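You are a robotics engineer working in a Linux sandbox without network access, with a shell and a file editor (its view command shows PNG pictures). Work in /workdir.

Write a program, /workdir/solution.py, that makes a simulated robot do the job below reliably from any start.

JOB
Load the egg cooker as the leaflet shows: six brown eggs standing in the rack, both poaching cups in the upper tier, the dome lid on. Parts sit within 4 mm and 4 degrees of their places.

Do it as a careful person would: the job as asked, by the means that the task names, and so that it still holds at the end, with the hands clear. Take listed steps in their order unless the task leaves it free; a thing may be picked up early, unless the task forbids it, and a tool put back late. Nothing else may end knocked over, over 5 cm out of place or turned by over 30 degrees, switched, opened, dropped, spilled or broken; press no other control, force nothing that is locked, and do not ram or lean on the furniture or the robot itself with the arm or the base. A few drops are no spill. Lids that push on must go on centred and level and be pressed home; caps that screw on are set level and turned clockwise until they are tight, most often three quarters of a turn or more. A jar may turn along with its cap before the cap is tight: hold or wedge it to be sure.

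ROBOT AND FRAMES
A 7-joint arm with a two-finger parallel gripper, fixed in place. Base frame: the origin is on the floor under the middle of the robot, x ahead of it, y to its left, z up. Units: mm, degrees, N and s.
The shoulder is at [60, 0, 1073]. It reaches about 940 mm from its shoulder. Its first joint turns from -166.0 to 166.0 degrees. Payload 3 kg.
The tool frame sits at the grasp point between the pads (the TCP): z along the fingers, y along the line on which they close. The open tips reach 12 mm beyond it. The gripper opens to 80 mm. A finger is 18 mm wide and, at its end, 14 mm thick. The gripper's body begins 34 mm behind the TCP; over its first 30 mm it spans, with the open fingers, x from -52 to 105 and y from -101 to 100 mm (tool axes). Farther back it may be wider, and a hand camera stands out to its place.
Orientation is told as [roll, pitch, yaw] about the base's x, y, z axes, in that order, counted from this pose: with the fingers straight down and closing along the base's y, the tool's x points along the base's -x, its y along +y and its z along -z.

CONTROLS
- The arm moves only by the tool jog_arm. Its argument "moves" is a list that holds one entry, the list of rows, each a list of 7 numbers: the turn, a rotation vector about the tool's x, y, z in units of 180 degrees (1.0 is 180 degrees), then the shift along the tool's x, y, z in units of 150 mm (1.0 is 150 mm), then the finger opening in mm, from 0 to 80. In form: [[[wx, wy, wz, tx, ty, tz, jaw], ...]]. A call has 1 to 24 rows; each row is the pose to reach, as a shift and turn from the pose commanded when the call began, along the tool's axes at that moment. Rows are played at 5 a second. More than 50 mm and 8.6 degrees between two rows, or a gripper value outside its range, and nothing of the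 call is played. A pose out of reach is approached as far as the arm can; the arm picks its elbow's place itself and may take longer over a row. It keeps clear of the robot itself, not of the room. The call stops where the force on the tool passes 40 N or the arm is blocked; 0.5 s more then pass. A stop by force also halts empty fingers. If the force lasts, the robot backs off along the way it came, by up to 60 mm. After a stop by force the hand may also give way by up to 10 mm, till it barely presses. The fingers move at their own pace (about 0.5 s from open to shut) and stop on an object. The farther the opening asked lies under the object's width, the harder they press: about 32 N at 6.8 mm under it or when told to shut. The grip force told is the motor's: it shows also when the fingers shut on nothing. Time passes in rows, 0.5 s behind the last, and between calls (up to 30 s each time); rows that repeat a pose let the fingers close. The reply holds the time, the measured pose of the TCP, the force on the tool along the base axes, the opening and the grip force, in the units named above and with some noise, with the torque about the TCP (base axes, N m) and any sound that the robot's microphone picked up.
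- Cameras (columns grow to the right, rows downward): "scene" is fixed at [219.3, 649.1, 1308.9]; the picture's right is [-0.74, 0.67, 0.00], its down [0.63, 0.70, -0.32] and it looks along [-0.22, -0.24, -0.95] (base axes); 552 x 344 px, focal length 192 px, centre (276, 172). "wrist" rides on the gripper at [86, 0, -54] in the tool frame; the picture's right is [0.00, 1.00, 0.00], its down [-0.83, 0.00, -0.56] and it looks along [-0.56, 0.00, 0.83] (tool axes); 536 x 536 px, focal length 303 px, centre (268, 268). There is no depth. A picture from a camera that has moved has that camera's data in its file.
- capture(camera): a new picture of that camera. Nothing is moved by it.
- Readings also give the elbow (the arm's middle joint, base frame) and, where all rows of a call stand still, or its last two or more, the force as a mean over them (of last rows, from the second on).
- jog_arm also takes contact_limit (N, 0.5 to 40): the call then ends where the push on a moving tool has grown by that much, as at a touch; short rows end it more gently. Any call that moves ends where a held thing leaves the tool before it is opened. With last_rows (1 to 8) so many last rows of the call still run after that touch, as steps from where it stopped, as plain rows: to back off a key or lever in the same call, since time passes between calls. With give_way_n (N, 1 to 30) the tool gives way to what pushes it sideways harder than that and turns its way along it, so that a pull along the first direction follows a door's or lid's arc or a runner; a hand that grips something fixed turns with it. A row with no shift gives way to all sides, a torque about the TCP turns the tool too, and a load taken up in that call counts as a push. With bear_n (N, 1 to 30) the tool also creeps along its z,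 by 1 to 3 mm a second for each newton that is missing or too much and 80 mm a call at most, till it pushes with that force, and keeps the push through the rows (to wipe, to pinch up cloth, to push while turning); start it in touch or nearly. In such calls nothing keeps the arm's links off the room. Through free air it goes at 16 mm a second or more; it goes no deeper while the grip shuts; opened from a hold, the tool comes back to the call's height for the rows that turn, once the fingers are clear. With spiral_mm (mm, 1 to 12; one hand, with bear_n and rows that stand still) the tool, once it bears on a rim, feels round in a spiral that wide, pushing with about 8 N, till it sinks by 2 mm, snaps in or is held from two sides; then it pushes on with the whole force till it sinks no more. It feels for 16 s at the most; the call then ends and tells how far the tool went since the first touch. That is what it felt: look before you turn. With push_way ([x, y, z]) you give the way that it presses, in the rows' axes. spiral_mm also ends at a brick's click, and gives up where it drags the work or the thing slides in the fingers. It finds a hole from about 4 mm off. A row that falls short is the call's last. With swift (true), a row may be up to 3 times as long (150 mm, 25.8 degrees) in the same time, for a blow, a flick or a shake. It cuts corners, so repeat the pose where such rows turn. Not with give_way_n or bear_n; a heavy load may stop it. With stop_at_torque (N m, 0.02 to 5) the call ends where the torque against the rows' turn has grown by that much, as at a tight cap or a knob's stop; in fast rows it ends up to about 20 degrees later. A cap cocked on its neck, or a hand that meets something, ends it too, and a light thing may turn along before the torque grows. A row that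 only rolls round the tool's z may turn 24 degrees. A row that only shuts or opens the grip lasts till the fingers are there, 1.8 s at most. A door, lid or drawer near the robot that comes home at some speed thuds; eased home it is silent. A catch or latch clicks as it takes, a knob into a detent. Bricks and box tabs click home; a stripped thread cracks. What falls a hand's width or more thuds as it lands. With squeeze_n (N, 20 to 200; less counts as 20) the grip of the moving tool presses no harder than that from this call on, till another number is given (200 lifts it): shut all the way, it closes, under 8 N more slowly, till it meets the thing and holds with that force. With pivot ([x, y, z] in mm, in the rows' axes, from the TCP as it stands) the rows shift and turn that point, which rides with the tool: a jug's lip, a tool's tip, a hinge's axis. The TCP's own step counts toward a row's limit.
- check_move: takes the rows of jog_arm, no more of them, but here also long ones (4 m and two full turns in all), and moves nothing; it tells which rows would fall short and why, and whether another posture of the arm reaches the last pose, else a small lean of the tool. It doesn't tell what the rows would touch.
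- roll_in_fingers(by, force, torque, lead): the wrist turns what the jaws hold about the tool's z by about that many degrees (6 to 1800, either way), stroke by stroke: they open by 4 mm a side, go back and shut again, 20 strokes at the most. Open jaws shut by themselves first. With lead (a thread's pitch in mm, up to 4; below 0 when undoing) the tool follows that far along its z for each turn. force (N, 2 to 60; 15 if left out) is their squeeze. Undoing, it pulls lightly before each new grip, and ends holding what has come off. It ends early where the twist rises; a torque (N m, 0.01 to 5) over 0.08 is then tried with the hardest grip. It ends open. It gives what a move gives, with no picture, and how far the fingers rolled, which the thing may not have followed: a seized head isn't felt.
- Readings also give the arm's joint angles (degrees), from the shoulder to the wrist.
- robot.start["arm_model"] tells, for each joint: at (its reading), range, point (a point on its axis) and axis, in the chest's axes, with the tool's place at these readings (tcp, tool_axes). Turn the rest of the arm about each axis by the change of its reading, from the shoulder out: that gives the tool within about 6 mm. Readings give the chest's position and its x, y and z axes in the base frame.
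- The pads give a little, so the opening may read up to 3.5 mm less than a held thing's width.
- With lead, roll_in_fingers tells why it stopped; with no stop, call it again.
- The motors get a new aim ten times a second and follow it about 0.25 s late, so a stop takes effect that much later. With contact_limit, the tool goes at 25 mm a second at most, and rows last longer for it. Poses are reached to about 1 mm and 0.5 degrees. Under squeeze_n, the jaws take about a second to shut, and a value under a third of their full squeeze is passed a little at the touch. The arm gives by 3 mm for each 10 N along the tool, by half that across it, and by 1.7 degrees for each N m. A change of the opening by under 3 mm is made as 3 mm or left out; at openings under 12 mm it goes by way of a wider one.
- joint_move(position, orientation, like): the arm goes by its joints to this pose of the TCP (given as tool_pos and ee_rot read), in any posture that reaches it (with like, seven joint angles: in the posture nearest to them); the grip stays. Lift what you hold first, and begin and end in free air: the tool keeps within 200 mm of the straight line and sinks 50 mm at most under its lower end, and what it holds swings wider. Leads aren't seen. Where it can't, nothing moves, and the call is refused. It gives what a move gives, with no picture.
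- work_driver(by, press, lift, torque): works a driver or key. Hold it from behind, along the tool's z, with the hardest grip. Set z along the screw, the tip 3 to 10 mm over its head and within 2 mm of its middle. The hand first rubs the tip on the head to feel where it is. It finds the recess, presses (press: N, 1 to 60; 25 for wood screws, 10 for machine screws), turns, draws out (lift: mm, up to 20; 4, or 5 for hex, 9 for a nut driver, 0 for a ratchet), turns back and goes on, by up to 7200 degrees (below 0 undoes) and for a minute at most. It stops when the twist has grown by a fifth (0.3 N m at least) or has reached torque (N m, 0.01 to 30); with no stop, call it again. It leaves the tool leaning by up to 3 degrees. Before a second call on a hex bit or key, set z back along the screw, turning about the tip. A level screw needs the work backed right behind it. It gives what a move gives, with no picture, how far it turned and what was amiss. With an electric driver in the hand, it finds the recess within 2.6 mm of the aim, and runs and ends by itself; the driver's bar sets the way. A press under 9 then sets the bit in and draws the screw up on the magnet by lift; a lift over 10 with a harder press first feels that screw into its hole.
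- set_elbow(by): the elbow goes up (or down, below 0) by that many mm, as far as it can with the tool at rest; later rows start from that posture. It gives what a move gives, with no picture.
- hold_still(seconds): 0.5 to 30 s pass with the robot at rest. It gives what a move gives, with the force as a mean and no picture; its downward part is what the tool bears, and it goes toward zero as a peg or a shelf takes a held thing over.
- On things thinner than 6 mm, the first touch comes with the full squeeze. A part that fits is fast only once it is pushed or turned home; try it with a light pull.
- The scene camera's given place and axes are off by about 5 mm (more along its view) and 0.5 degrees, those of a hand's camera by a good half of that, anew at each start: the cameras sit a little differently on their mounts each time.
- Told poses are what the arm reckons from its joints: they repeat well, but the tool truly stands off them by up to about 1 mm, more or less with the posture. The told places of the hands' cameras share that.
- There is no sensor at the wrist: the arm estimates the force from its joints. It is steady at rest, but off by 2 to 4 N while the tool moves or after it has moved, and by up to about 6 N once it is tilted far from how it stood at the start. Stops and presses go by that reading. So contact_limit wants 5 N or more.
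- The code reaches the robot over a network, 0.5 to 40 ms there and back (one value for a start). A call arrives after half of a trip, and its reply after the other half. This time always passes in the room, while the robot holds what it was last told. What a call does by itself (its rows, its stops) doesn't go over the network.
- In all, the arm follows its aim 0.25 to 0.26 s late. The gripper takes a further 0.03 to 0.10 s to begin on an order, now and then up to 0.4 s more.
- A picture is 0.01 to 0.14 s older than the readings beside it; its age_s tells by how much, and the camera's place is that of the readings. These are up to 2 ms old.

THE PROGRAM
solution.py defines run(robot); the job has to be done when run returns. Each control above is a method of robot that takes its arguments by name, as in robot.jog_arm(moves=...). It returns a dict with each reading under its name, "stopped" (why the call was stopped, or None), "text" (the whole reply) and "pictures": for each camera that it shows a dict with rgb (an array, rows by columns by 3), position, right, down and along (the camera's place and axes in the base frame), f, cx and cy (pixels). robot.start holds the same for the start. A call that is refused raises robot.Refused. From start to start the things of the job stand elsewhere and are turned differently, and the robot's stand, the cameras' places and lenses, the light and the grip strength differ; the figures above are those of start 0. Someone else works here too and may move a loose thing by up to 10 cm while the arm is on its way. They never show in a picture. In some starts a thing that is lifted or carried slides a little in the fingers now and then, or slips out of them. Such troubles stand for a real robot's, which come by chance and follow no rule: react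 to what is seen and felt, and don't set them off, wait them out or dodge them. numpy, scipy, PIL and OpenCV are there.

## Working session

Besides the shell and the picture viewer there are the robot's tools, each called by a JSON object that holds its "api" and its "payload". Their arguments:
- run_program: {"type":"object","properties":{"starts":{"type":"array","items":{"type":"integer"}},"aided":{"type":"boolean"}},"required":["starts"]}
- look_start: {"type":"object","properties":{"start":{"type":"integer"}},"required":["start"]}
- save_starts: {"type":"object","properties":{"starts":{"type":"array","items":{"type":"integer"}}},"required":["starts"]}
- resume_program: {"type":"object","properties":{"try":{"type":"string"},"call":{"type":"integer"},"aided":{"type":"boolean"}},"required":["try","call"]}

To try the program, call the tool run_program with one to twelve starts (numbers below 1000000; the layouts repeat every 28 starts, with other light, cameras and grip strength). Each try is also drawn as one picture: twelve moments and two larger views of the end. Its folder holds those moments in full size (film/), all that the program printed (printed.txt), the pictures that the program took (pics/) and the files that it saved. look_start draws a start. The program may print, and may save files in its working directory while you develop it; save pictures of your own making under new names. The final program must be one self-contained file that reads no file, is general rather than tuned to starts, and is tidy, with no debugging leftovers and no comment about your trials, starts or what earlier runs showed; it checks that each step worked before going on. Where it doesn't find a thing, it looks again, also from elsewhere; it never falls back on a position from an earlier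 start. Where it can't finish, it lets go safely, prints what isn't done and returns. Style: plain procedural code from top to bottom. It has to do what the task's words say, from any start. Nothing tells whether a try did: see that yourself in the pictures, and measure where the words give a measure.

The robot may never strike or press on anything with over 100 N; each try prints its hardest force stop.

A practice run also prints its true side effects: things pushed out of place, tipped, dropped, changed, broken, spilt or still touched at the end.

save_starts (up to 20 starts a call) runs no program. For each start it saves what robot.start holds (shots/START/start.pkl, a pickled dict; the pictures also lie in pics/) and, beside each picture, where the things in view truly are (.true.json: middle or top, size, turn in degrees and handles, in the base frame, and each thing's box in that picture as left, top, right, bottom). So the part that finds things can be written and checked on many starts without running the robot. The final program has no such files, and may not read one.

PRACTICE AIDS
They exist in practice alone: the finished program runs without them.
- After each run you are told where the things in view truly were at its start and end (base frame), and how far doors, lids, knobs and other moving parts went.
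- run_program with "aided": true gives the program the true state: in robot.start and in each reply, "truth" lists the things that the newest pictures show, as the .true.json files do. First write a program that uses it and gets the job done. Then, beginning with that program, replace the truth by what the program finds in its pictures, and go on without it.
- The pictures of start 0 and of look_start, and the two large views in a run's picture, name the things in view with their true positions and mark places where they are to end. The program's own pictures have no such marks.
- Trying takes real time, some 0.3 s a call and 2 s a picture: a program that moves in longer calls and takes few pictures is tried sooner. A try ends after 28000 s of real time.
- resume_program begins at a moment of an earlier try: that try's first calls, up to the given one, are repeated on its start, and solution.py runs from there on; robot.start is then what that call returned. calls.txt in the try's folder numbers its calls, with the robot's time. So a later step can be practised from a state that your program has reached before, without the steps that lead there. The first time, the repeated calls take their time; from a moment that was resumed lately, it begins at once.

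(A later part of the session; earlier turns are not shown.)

View /workdir/dev/m.png

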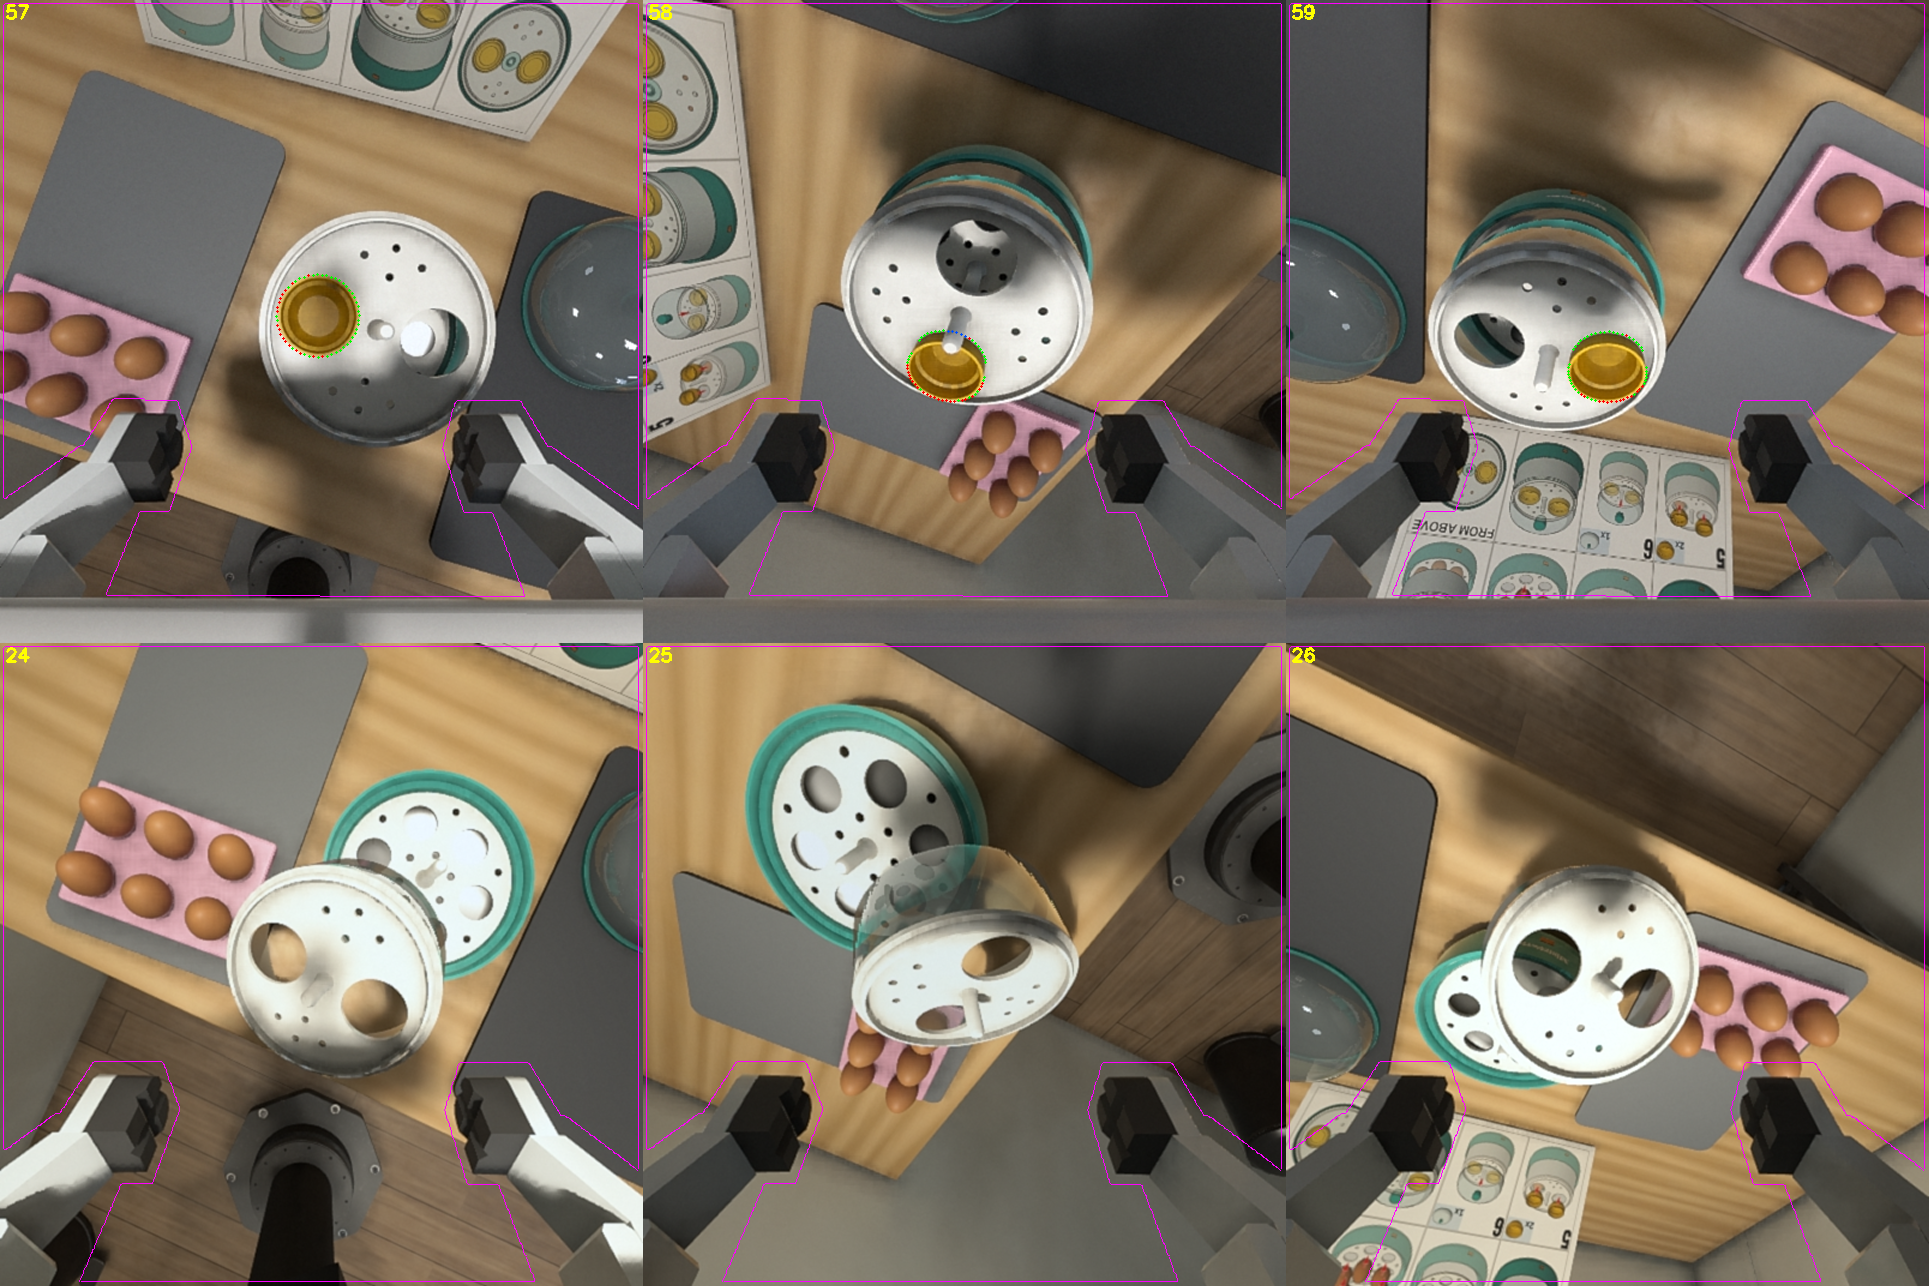

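```bash
cd /workdir; cat dev/build.sh; cat dev/p1_head.py dev/p2_vision.py
```

```text
#!/bin/bash
cd /workdir; cat dev/p[1-9]_*.py > solution.py
[ "$1" = final ] || cat dev/tail.py >> solution.py
python -c "import ast;ast.parse(open('solution.py').read())" && wc -l solution.py
"""Load the egg cooker as its leaflet shows: rack, six eggs, upper tier, two cups, lid.

Units are mm, degrees and N. A pose is a pair (point, axes) in the base frame; a part's
origin is the middle of its foot, an egg's is its middle. Parts are found by laying their
known outlines on the pictures of the hand's camera, which is first calibrated on the cooker.
"""
from collections import namedtuple
from types import SimpleNamespace

import cv2
import numpy as np
from scipy.ndimage import map_coordinates, maximum_filter, uniform_filter1d
from scipy.optimize import least_squares, linear_sum_assignment
from scipy.spatial.transform import Rotation

UP = np.array([0.0, 0.0, 1.0])
UPRIGHT = np.eye(3)
HAND_DOWN = np.diag([-1.0, 1.0, -1.0])
CAMERA_PLACE = np.array([86.2, 0.0, -54.2])
CAMERA_AXES = np.array([[0, 1, 0], [-0.8271, 0, -0.5621], [-0.5621, 0, 0.8271]]).T
GAMMA = 2.2  # a pixel's value to this power is the light that fell on it

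# Round edges of the parts: distance from the axis, bearing, radius, height, whether it is the
# upper edge of its wall, and +1 for a rim or -1 for a hole.
EDGES = {
    "base": [(0, 0, 94.7, 60, True, 1), (0, 0, 74.9, 43.8, True, -1)],
    "rack": [(0, 0, 79.9, 4, True, 1)]
    + [(52, a, 16.2, 3.8, True, -1) for a in range(0, 360, 60)]
    + [(r, a, 3.7, 3.9, True, -1) for r in (24, 68) for a in range(30, 360, 60)],
    "tier": [(0, 0, 87.9, 70, True, 1)]
    + [(44, a, 25.7, 69.8, True, -1) for a in (0, 180)]
    + [(r, a + b, 3.1, 69.7, True, -1) for a in (90, 270)
       for r, b in ((40, 0), (62, 0), (56.5, 22.9), (56.5, -22.9))],
    "cup": [(0, 0, 29.1, 28.6, True, 1), (0, 0, 28.7, 14.5, False, 1)],
    "knob": [(0, 0, 15.6, 78.7, True, 1), (0, 0, 13.5, 58, False, 1)],
}
EDGES["lid"] = EDGES["knob"] + [(0, 0, 88.5, 3.6, True, 1), (0, 0, 88.3, 0, False, 1),
                                (0, 0, 84, 4.6, True, -1), (0, 0, 84.8, 0, False, -1)]
# The egg's radius and height from its tip down to its blunt end.
EGG_PROFILE = np.array([(20.7 * np.sin(a) * (1 - 0.135 * np.cos(a)), 28.2 * np.cos(a))
                        for a in np.linspace(0, np.pi, 300)])
# The bulk of the parts as stacks of flat rings: height, inner radius, outer radius.
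BULK = {
    "base": [(60, 88, 95), (52, 81.5, 95)],
    "rack": [(3, 0, 80)] + [(z, 0, 6) for z in range(11, 52, 8)],
    "tier": [(z, 86, 88) for z in (20, 40)] + [(68, 0, 88), (78, 84, 86)]
    + [(z, 0, 6) for z in range(75, 108, 8)],
    "cup": [(z, 0, 29) for z in (15, 22, 29)],
    "lid": [(30, 0, 88), (50, 0, 75), (58, 0, 50), (82, 0, 16)],
    "egg": [(z, 0, r) for r, z in EGG_PROFILE[12::24]],
}
REPEAT = {"rack": 60, "tier": 180}  # the turn after which a part looks the same
COUNT = {"rack": 1, "egg": 6, "tier": 1, "cup": 2, "lid": 1}
# The share of a part's outline that has to lie on edges for the part to count as seen.
SURE = {"base": 0.55, "rack": 0.5, "tier": 0.5, "cup": 0.5, "egg": 0.5, "lid": 0.3}
Grip = namedtuple("Grip", [
    "height",   # of the grip over the part's origin
    "leans",    # of the hand, to choose from
    "wide",     # opening outside the cooker
    "narrow",   # opening inside it
    "width",    # between the pads
    "squeeze",
    "doubt",    # a slide in the fingers that seems smaller than this is passed over
    "outlook",  # how far short of the seat and how high over it the cooker is checked
    "hover",    # the height from which the part is lowered
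    "press",    # how far the arm goes on after the touch, to press it home
])
GRIPS = {
    "rack": Grip(33, (34, 42, 50), 50, 40, 11.5, 40, 0, (0, 28), 28, 1),
    "egg": Grip(1, (0, 12, 24), 54, 47, 39.7, 20, 1.8, (0, 70), 25, 2.5),
    "tier": Grip(93, (34, 42), 50, 40, 11.5, 60, 0, (125, 60), 60, 2),
    "cup": Grip(30, (0, 12, 24), 76, 68, 57, 20, 2, (0, 100), 35, 1.5),
    "lid": Grip(75, (25, 35, 45), 60, 60, 31, 60, 4, (120, 50), 50, 4),
}
# Where a part belongs: on what, how far from its axis, how high over its origin.
SEATS = {"rack": ("base", 0, 44), "egg": ("rack", 52, 23), "tier": ("base", 0, 52),
         "cup": ("tier", 44, 54), "lid": ("tier", 0, 70)}

state = SimpleNamespace()


class Slipped(Exception):
    """The part is not between the fingers."""


class Stuck(Exception):
    """The job can't be carried on."""


# ---------------------------------------------------------------- geometry

def turn(vector):
    return Rotation.from_rotvec(vector, degrees=True).as_matrix()


def turn_of(axes):
    return Rotation.from_matrix(axes).as_rotvec(degrees=True)


def yawed(angle):
    return turn(UP * angle)


def heading(angle):
    angle = np.radians(angle)
    return np.stack([np.cos(angle), np.sin(angle), 0 * angle], -1)


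def bearing(vector):
    return np.degrees(np.arctan2(vector[1], vector[0]))


def wrapped(angle, period=360):
    return (angle + period / 2) % period - period / 2


def apart(a, b):
    return np.hypot(a[0] - b[0], a[1] - b[1])


def at_height(point, z):
    return np.array([point[0], point[1], z])


def raised(pose, height):
    return pose[0] + height * UP, pose[1]


def yaw_of(axes):
    return bearing((axes[0, 0] + axes[1, 1], axes[1, 0] - axes[0, 1]))


def tilt_of(axes):
    """The shortest turn that takes the upright to the z axis, as a rotation vector."""
    return unit(np.cross(UP, axes[:, 2])) * np.degrees(np.arccos(np.clip(axes[2, 2], -1, 1)))


def joined(a, b):
    return a[0] + a[1] @ b[0], a[1] @ b[1]


def inverse(pose):
    return -pose[1].T @ pose[0], pose[1].T


def difference(a, b):
    """How unlike two poses are: in mm or in degrees, whichever is more."""
    return max(np.linalg.norm(a[0] - b[0]), np.linalg.norm(turn_of(a[1].T @ b[1])))


def unit(vectors):
    return vectors / (np.linalg.norm(vectors, axis=-1, keepdims=True) + 1e-9)


# ---------------------------------------------------------------- pictures

def make_shot(picture, tool=None, gap=None):
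    """A picture with its camera; the hand's camera comes with the tool's pose and opening."""
    place = np.array(picture["position"], float)
    axes = np.array([picture["right"], picture["down"], picture["along"]], float).T
    if tool is not None:
        place = tool[0] + axes @ CAMERA_AXES.T @ CAMERA_PLACE
    light = cv2.GaussianBlur(picture["rgb"].astype(np.float32) ** GAMMA, (0, 0), 0.6)
    shot = SimpleNamespace(rgb=light ** (1 / GAMMA), told=(place, axes), focal=picture["f"],
                           centre=np.array([picture["cx"], picture["cy"]]) - 0.5, tool=tool)
    shot.clear = np.zeros(shot.rgb.shape[:2], np.uint8)
    shot.clear[3:-3, 3:-3] = 1
    if tool is not None:
        hide_hand(shot, gap)
    return shot


def hide_hand(shot, gap):
    """Strike the fingers and the gripper's body out of a picture of the hand's camera."""
    blocks = [[(x, side * (gap / 2 + y), z) for x in (-10, 10) for y, z in section]
              for side in (-1, 1)
              for section in ([(-1.5, 13), (16, 13), (16, -7), (-1.5, -7)],
                              [(6, -2), (17, -2), (29, -20), (29, -45), (6, -45)])]
    blocks.append([(9, y, z) for y in (-90, 90) for z in (-32, -60)])
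    place, axes = joined((CAMERA_PLACE, CAMERA_AXES), mount())
    for block in blocks:
        seen = (np.array(block) - place) @ axes
        corners = seen[:, :2] / seen[:, 2:] * shot.focal + shot.centre
        cv2.fillConvexPoly(shot.clear, cv2.convexHull(corners.astype(np.int32)), 0)


def mount():
    """How the hand's camera truly sits, relative to its told pose."""
    return state.mount[:3], turn(state.mount[3:])


def camera(shot):
    return shot.told if shot.tool is None else joined(shot.told, mount())


def project(shot, points):
    eye, axes = camera(shot)
    seen = (points - eye) @ axes
    return seen[..., :2] / np.maximum(seen[..., 2:], 1) * shot.focal + shot.centre


def ground_point(shot, pixel, z):
    """Where the ray through a pixel is at height z."""
    eye, axes = camera(shot)
    ray = axes @ np.append((pixel - shot.centre) / shot.focal, 1)
    return eye + ray * (z - eye[2]) / min(ray[2], -0.1)


def sample(image, pixels):
    if image.ndim == 3:
        return np.stack([sample(image[..., k], pixels) for k in range(3)], -1)
    return map_coordinates(image, [pixels[..., 1], pixels[..., 0]], order=1, mode="nearest")


def tone(kind, rgb):
    """A measure that is higher on the part than around it, in light and in shadow."""
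    red, green, blue = np.moveaxis(rgb, -1, 0)
    if kind in ("base", "knob", "lid"):
        return (green - red) / (green + red + 20) * (3 if kind == "lid" else 1)
    if kind in ("rack", "tier"):
        return 0.5 * np.log(rgb.min(-1) + 15)
    return (red - blue) / (red + blue + 20)


# ---------------------------------------------------------------- outlines and their fit

def egg_point(normals):
    """The points of the egg's shell that have these normals."""
    flat = np.linalg.norm(normals[:, :2], axis=1)
    radius, height = EGG_PROFILE[(np.c_[flat, normals[:, 2]] @ EGG_PROFILE.T).argmax(1)].T
    return np.c_[unit(normals[:, :2]) * radius[:, None], height]


def outline(kind, pose, eye, holes=True):
    """Points of a part's outline seen from the eye, and the way out of the part at each."""
    eye = pose[1].T @ (eye - pose[0])
    if kind == "egg":
        toward = unit(eye)
        side = unit(np.cross(toward, (0.3, 0.1, 0.9)))
        around = heading(np.arange(0, 360, 3)) @ np.array([side, np.cross(toward, side), toward])
        normals = around
        for _ in range(3):
            sine = (egg_point(normals) * normals).sum(1, keepdims=True) / np.linalg.norm(eye)
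            sine = np.minimum(sine, 0.9)
            normals = around * np.sqrt(1 - sine ** 2) + toward * sine
        return egg_point(normals), normals
    points, normals = [], []
    for offset, direction, radius, height, upper, side in EDGES[kind]:
        if offset and not holes:
            continue
        radial = heading(np.linspace(0, 360, int(10 + 1.6 * radius), endpoint=False))
        ring = offset * heading(direction) + radius * radial + height * UP
        wall_shows = side * (radial * unit(eye - ring)).sum(1)
        keep = (wall_shows < (0.3 if kind == "base" and side < 0 else 0.12)) == upper
        across = unit(np.cross(ring - eye, np.cross(UP, radial)))
        across *= np.sign((across * radial).sum(1, keepdims=True)) * side
        points.append(ring[keep])
        normals.append(across[keep])
    return np.vstack(points), np.vstack(normals)


def hidden(thing, shot, points):
    """Which of a thing's points other things hide; an egg doesn't show against an egg either."""
    eye = camera(shot)[0]
    covered = np.zeros(len(points), bool)
    if thing.kind == "egg" and thing is not state.held:  # its foot is in the holder or the rack
        covered = points[:, 2] < thing.pose[0][2] - 16
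    for other in state.things:
        if other is thing or (other.kind == thing.kind and not thing.known):
            continue
        place, axes = joined(shot.tool, state.grip) if other is state.held else other.pose
        start, ways = (eye - place) @ axes, (points - eye) @ axes
        depth = 3 if other.kind == thing.kind else 1
        for height, inner, outer in BULK[other.kind]:
            share = (height - start[2]) / (ways[:, 2] - 1e-6)
            radius = np.linalg.norm(start[:2] + share[:, None] * ways[:, :2], axis=1)
            covered |= (share > 0) & (share < depth) & (radius > inner - 0.5) & (radius < outer + 1.5)
    return covered


def match_edges(thing, pose, shot, reach):
    """For each outline point in view: the picture's edge within reach (px) across the outline."""
    eye, axes = camera(shot)
    points, normals = outline(thing.kind, pose, eye)
    placed = pose[0] + points @ pose[1].T
    pixels = project(shot, placed)
    shown = (sample(shot.clear, pixels) > 0.5) & ~hidden(thing, shot, placed)
    points, pixels = points[shown], pixels[shown]
    across = unit((normals[shown] @ pose[1].T @ axes)[:, :2])
    steps = np.arange(-reach - 2.5, reach + 2.6, 0.25)
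    colours = sample(shot.rgb, pixels[:, None] + steps[:, None] * across[:, None])
    if thing.kind == "lid" and len(points):  # its foot ring is faint behind the glass
        colours = uniform_filter1d(colours, 5, axis=0)
    level, steps = tone(thing.kind, colours), steps[4:-4]
    drop = level[:, :-8] - level[:, 8:]
    if thing is state.held and thing.kind == "egg":  # it may lie against anything, wood too
        drop = 0.3 * np.linalg.norm(np.log((colours[:, :-8] + 15) / (colours[:, 8:] + 15)), axis=-1)
    best = (drop * (np.abs(steps) <= reach) * (1 - 0.3 * np.abs(steps) / reach)).argmax(1)
    change = np.linalg.norm(colours[:, 2:-6] ** GAMMA - colours[:, 6:-2] ** GAMMA, axis=-1)
    change *= np.abs(steps - steps[best, None]) <= 1.5
    weight = np.maximum(change - 0.5 * change.max(1, keepdims=True), 0) + 1e-9
    found = drop[np.arange(len(best)), best] > 0.035
    edges = pixels + across * ((weight * steps).sum(1) / weight.sum(1))[:, None]
    return SimpleNamespace(shot=shot, points=points[found], edges=edges[found],
                           across=across[found], shown=len(points))


def fit(thing, shots, slack=(10, 10, 5, 2, 2, 5), reach=6, pose=None, frame=UPRIGHT, calibrate=False):
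    """Lay a thing's outline on the pictures' edges, starting from its pose or the one given.

    slack tells how far the pose may be off (shift and turn, in the frame's axes) and reach how
    far an edge is sought (px). With calibrate the mount of the hand's camera is fitted too.
    Returns the pose and the share of the outline in view that lies on an edge, in the worst picture.
    """
    pose = pose or thing.pose
    slack = np.r_[slack, 0.3, (4, 4, 8, 0.5, 0.5, 0.5) if calibrate else ()]
    slack[5] = slack[5] if thing.kind in REPEAT else 0.01
    change = np.zeros(len(slack))

    def changed(values):
        if calibrate:
            state.mount = values[7:].copy()
        return pose[0] + frame @ values[:3], turn(frame @ values[3:6]) @ pose[1]

    def misses(values):
        point, axes = changed(values)
        return [((project(m.shot, point + m.points @ axes.T) - m.edges) * m.across).sum(1) + values[6]
                for m in matches]

    for width in (reach, reach, reach * 0.6, 3, 2, 2):
        matches = [match_edges(thing, changed(change), shot, max(width, 2)) for shot in shots]
        if sum(len(m.points) for m in matches) < 15:
            return pose, 0.0
        for _ in range(2):
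            weight = 0.4 / np.hypot(max(width / 5, 0.4), np.concatenate(misses(change)))
            change = least_squares(lambda v: np.r_[np.concatenate(misses(v)) * weight, v / slack],
                                   change, x_scale=slack, max_nfev=3).x
    shares = [(np.abs(miss) < 1).sum() / max(m.shown, 25) for m, miss in zip(matches, misses(change))]
    return changed(change), min(shares)
```

```bash
cd /workdir; cat dev/p3_find.py dev/p4_move.py
```

```text
# ---------------------------------------------------------------- finding things

def new_thing(kind, pose, known=False):
    """slot is the bearing of its seat on the part under it, once it has been put there."""
    return SimpleNamespace(kind=kind, pose=pose, known=known, slot=None)


def the(kind):
    return next(thing for thing in state.things if thing.kind == kind)


def loose(kind):
    return [thing for thing in state.things if thing.kind == kind and thing.slot is None]


def seated(kind):
    return [thing for thing in state.things if thing.kind == kind and thing.slot is not None]


def slopes(kind, shot, blur):
    """The rise of a kind's tone to the right and downward, and where the picture is clear."""
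    level = cv2.GaussianBlur(tone(kind, shot.rgb), (0, 0), blur)
    down, right = np.gradient(level * blur)
    return np.dstack([right, down, shot.clear])


def edge_scores(kind, shot, slope, points, axes, holes):
    """How well a part's outline lies on edges if it stands at each of these nearby points."""
    eye, view = camera(shot)
    rim, normals = outline(kind, (points.mean(0), axes), eye, holes)
    every = 1 if holes else max(len(rim) // 40, 1)
    across = unit((normals[::every] @ axes.T @ view)[:, :2])
    pixels = project(shot, points[:, None] + rim[::every] @ axes.T)
    pixels = np.rint(np.clip(pixels, 0, np.array(slope.shape[1::-1]) - 1)).astype(int)
    seen = slope[pixels[..., 1], pixels[..., 0]]
    drop = np.tanh(-(seen[..., :2] * across).sum(-1) / 0.04) * seen[..., 2]
    return drop.sum(1) / np.maximum(seen[..., 2].sum(1), 0.7 * len(across))


def candidates(kind, shot, centre, radius, most):
    """The likeliest upright poses of a part within a radius of the centre, at its height."""
    kind = "knob" if kind == "lid" else kind
    pixel = np.linalg.norm(camera(shot)[0] - centre) / shot.focal
    step = max(2.5 * pixel, 2.0)
    slope = slopes(kind, shot, 0.7 * step / pixel)
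    offsets = np.arange(-radius, radius + step, step)
    grid = centre + np.dstack(np.meshgrid(offsets, offsets, 0))
    scores = np.zeros(grid.shape[:2])
    for i in range(0, len(offsets), 24):
        for j in range(0, len(offsets), 24):
            tile = grid[i:i + 24, j:j + 24]
            scores[i:i + 24, j:j + 24] = edge_scores(
                kind, shot, slope, tile.reshape(-1, 3), UPRIGHT, False).reshape(tile.shape[:2])
    peaks = (scores == maximum_filter(scores, int(30 / step))) & (scores > 0.25)
    poses = []
    for point in grid[peaks][np.argsort(-scores[peaks])[:most]]:
        yaw = max(range(0, REPEAT.get(kind, 1), 3),
                  key=lambda a: edge_scores(kind, shot, slope, point[None], yawed(a), True)[0])
        poses.append((point, yawed(yaw)))
    return poses


def right_colour(kind, pose, shot):
    """Eggs are brown, cups yellow and the lid's knob is teal; the others go by their shape."""
    if kind not in ("egg", "cup", "lid"):
        return True
    height = {"egg": 3, "cup": 24, "lid": 75}[kind]
    spots = pose[0] + height * pose[1][:, 2] + 10 * heading(np.arange(0, 360, 20))
    red, green, blue = np.median(sample(shot.rgb, project(shot, spots)), 0) + 5
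    if kind == "lid":
        return green > 1.1 * red
    yellow = green ** 2 / (red * blue)  # a warm or cool cast leaves this as it is
    return red > 1.3 * blue and (yellow > 1.45 if kind == "cup" else 0.7 < yellow < 1.45)


def find(kind, shot, centre, radius):
    """The poses of all parts of a kind that show near the centre, the clearest first."""
    found = []
    for pose in candidates(kind, shot, centre, radius, COUNT.get(kind, 1) + 4):
        if right_colour(kind, pose, shot):
            slack = (10, 10, 10, 2, 2, 5) if kind in REPEAT else (10, 10, 1, 0.3, 0.3, 1)
            found.append(fit(new_thing(kind, pose), [shot], slack))
    poses = []
    for pose, share in sorted(found, key=lambda result: -result[1]):
        if share > SURE[kind] and all(apart(pose[0], other[0]) > 35 for other in poses):
            poses.append(pose)
    return poses


def note_places(kind, poses):
    """Give the loose things of a kind the nearest of these poses; return those that got one."""
    poses = [pose for pose in poses if all(apart(pose[0], t.pose[0]) > 25 for t in seated(kind))]
    things, noted = loose(kind), []
    costs = np.array([[apart(t.pose[0], pose[0]) ** 2 for pose in poses] for t in things])
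    pairs = dict(zip(*linear_sum_assignment(costs.reshape(len(things), len(poses)))[::-1]))
    for k, pose in enumerate(poses):
        if k in pairs:
            things[pairs[k]].pose = pose
            noted.append(things[pairs[k]])
        elif len(seated(kind)) + len(loose(kind)) < COUNT[kind]:
            state.things.append(new_thing(kind, pose, known=True))
            noted.append(state.things[-1])
    return noted


def best_fit(thing, shots, starts, slack, reach, frame=UPRIGHT):
    """Fit from one starting pose after the other, till the outline lies well."""
    best = (thing.pose, 0.0)
    for pose in starts:
        best = max(best, fit(thing, shots, slack, reach, pose, frame), key=lambda result: result[1])
        if best[1] > SURE[thing.kind] + 0.25:
            break
    return best


def spot_fallen(thing, shots):
    """The pose of a part that fell near its noted place, at any height and leaning too, and its fit."""
    kind, best = thing.kind, (thing.pose, 0.0)
    others = [t.pose[0] for t in state.things if t.kind == kind and t is not thing]
    for z in state.table + np.arange(0, 160, 12):
        for pose in candidates(kind, shots[0], at_height(thing.pose[0], z), 170, len(others) + 2):
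            if right_colour(kind, pose, shots[0]):
                pose, share = fit(thing, shots, (15, 15, 15, 10, 10, 10), 20, pose)
                if share > best[1] and all(apart(pose[0], other) > 25 for other in others):
                    best = pose, share
    return best


def spot_base(shot):
    """The cooker's base in a picture, at whatever height it stands, and how well it fits."""
    teal = (tone("base", shot.rgb) > 0.12) & (shot.clear > 0)
    boxes = cv2.connectedComponentsWithStats(teal.astype(np.uint8))[2][1:]
    best = (None, 0.0)
    for left, top, width, height, _ in sorted(boxes, key=lambda box: -box[4])[:3]:
        for drop in 150 * 1.1 ** np.arange(18):
            z = camera(shot)[0][2] - drop
            centre = ground_point(shot, np.array([left + width / 2, top + height / 2]), z) - 60 * UP
            size = 190 * shot.focal / np.linalg.norm(centre - camera(shot)[0])
            if 0.6 < max(width, height) / size < 1.7:
                for pose in candidates("base", shot, centre, 60, 1):
                    result = fit(new_thing("base", pose), [shot], (30, 30, 30, 0.3, 0.3, 1))
                    best = max(best, result, key=lambda r: r[1])
    return best


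def lamp_bearing(shot, base):
    """The bearing of the orange lamp on the base's wall, or None if it doesn't show."""
    angles = np.arange(0, 360, 0.25)
    wall = base + 93 * heading(angles)
    pixels = project(shot, wall + np.arange(18, 37)[:, None, None] * UP)
    shows = (heading(angles) * unit(camera(shot)[0] - wall)).sum(1) > 0.35
    orange = uniform_filter1d(-tone("base", sample(shot.rgb, pixels)), 5, axis=0)
    middle = uniform_filter1d(orange, 24, mode="wrap")
    contrast = middle - np.maximum(np.roll(middle, 40, 1), np.roll(middle, -40, 1))
    contrast *= shows & (sample(shot.clear, pixels) > 0.5) & (middle > 0.05)
    row, column = np.unravel_index(contrast.argmax(), contrast.shape)
    if contrast[row, column] < 0.2:
        return None
    near = np.arange(-32, 33)
    profile = orange[row].take(column + near, mode="wrap")
    weight = np.clip(profile - middle[row, column] + 0.7 * contrast[row, column],
                     0, 0.4 * contrast[row, column])
    return angles[column] + 0.25 * (weight @ near) / weight.sum()


# ---------------------------------------------------------------- moving

def tool_pose():
    turned = Rotation.from_euler("xyz", state.reading["ee_rot"], degrees=True).as_matrix()
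    return np.array(state.reading["tool_pos"], float), turned @ HAND_DOWN


def azimuth(point):
    return bearing(point - state.shoulder)


def hand_axes(outward, lean, spin):
    """Fingers leaning toward a bearing; at a spin of 180 the camera is on that side."""
    return yawed(outward) @ turn((0, -lean, 0)) @ yawed(spin) @ HAND_DOWN


def lean_and_spin(pose):
    """The hand's lean as a rotation vector, and its spin counted from the way out of the arm."""
    lean = tilt_of(pose[1] @ HAND_DOWN)
    yaw = yaw_of(turn(-lean) @ pose[1] @ HAND_DOWN)
    return lean, wrapped(yaw - azimuth(pose[0]) - 47) + 47


def reachable(pose):
    wrist = pose[0] - 207 * pose[1][:, 2] - state.shoulder
    along = wrist @ pose[1][:, 2]
    stretch = np.hypot(along, np.linalg.norm(wrist - along * pose[1][:, 2]) - 88)
    return stretch < 714 and -105 < lean_and_spin(pose)[1] < 200


def hand_points(opening):
    """Points on the fingers and on the front of the gripper's body, in the tool's frame."""
    fingers = [(x, side * (opening / 2 + y), z) for side in (-1, 1) for x in (-9, 0, 9)
               for y, z in ((0, 12), (7, 12), (14.5, 12), (0, -4), (14.5, -4), (20.5, -12), (26.5, -20))]
    body = [(x, y, -34) for x in (-40, 0, 50, 100) for y in range(-100, 101, 25)]
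    return np.array(fingers + body)


def rings(but):
    """The rings of all things but one: x, y, height, inner radius, outer radius."""
    return np.array([(*(thing.pose[0] + height * thing.pose[1][:, 2]), inner, outer)
                     for thing in state.things if thing is not but
                     for height, inner, outer in BULK[thing.kind]]).reshape(-1, 5)


def safe_level(start, goal):
    """The height at which the hand and its load clear everything between two poses."""
    near = rings(state.held)
    way = (goal[0] - start[0])[:2]
    share = np.clip((near[:, :2] - start[0][:2]) @ way / (way @ way + 1), 0, 1)
    off = np.linalg.norm(start[0][:2] + share[:, None] * way - near[:, :2], axis=1)
    top = near[off < near[:, 4] + 150, 2].max(initial=state.table + 60)
    hang = max(-(hand_points(80) @ axes[2]).min() for axes in (start[1], goal[1]))
    if state.held:
        foot = -(start[1] @ state.grip[0])[2] + (28 if state.held.kind == "egg" else 0)
        hang = max(hang, foot + 15)  # it may slide down on the way
    return top + hang + 16


def line(start, goal, step=40):
    """Poses from start to goal in steps that a row can take, within the wrist's range."""
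    (lean_a, spin_a), (lean_b, spin_b) = lean_and_spin(start), lean_and_spin(goal)
    yaw_a, yaw_b = spin_a + azimuth(start[0]), spin_b + azimuth(goal[0])
    turning = np.hypot(yaw_b - yaw_a, np.linalg.norm(lean_b - lean_a))
    count = int(max(np.linalg.norm(goal[0] - start[0]) / step, turning / 6.5)) + 1
    return [(start[0] + s * (goal[0] - start[0]),
             turn(lean_a + s * (lean_b - lean_a)) @ yawed(yaw_a + s * (yaw_b - yaw_a)) @ HAND_DOWN)
            for s in np.arange(1, count + 1) / count]


def follow(poses, **options):
    """Play the poses as rows. Returns True if a touch or a force ended the move.

    Rows count from the pose last commanded, which isn't told: state.aim reckons it, and is drawn
    a little toward the measured pose after each call.
    """
    for first in range(0, len(poses), 20):
        chunk = poses[first:first + 20]
        steps = [joined(inverse(state.aim), pose) for pose in chunk]
        rows = [[*map(float, turn_of(axes) / 180), *map(float, shift / 150), float(state.jaw)]
                for shift, axes in steps]
        state.reading = state.robot.jog_arm(moves=[rows], **options)
        stopped = state.reading["stopped"]
        shift, axes = joined(inverse(chunk[-1]), tool_pose())
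        trust = 1 if stopped or np.linalg.norm(shift) > 3 else 0.3
        state.aim = joined(chunk[-1], (trust * shift, turn(trust * turn_of(axes))))
        if state.held and state.reading["finger_gap"] < GRIPS[state.held.kind].width - 7:
            raise Slipped
        if stopped:
            return True
    return False


def travel(goal):
    """Go to a pose, over everything that stands on the way, and come to rest there."""
    for _ in range(3):
        corners = [state.aim, goal]
        turning = np.linalg.norm(turn_of(goal[1] @ state.aim[1].T))
        if apart(state.aim[0], goal[0]) > 8 or turning > 10:
            level = safe_level(state.aim, goal)
            corners[1:1] = [raised(pose, level - pose[0][2]) for pose in corners if pose[0][2] < level]
        poses = []
        for start, end in zip(corners, corners[1:]):
            poses += line(start, end) + [end]
        if follow(poses + [goal]):
            follow(line(state.aim, raised(state.aim, 40), 10))
        elif np.linalg.norm(tool_pose()[0] - goal[0]) < 4:
            return
    raise Stuck("the hand can't get to where it should be")


def lower(goal, beyond, force):
    """Come straight down on a pose till something is touched; returns the height left over it.

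    The arm lands a little differently each time, so the last bit starts from a well centred stop.
    """
    near, top = raised(goal, 5), (at_height(goal[0], state.aim[0][2]), goal[1])
    for _ in range(5):
        follow(line(state.aim, top))
        if follow(line(top, near, 5) + [near], contact_limit=force):
            return tool_pose()[0][2] - goal[0][2]
        if apart(tool_pose()[0], goal[0]) < 0.45:
            break
        top = raised(goal, 14)
    end = raised(goal, -beyond)
    follow(line(near, end, 2.5) + [end, end], contact_limit=force)
    return tool_pose()[0][2] - goal[0][2]


def set_fingers(opening, **options):
    state.jaw = opening
    follow([state.aim] * (4 if opening else 6), **options)


def rise(height):
    start = raised(state.aim, 15)
    follow(line(state.aim, start, 5) + line(start, raised(state.aim, height), 20))


def snap():
    picture = state.robot.capture(camera="wrist")["pictures"]["wrist"]
    return make_shot(picture, tool_pose(), state.reading["finger_gap"])


def look_from(pose):
    """A picture from this pose of the hand, or from as near to it as the arm gets."""
    for _ in range(30):
        if not reachable(pose):
            pose = pose[0] - 10 * heading(azimuth(pose[0])), pose[1]
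    travel(pose)
    return snap()


def look_at(point, distance, axes):
    return look_from((point - axes @ (distance * CAMERA_AXES[:, 2] + CAMERA_PLACE), axes))
```

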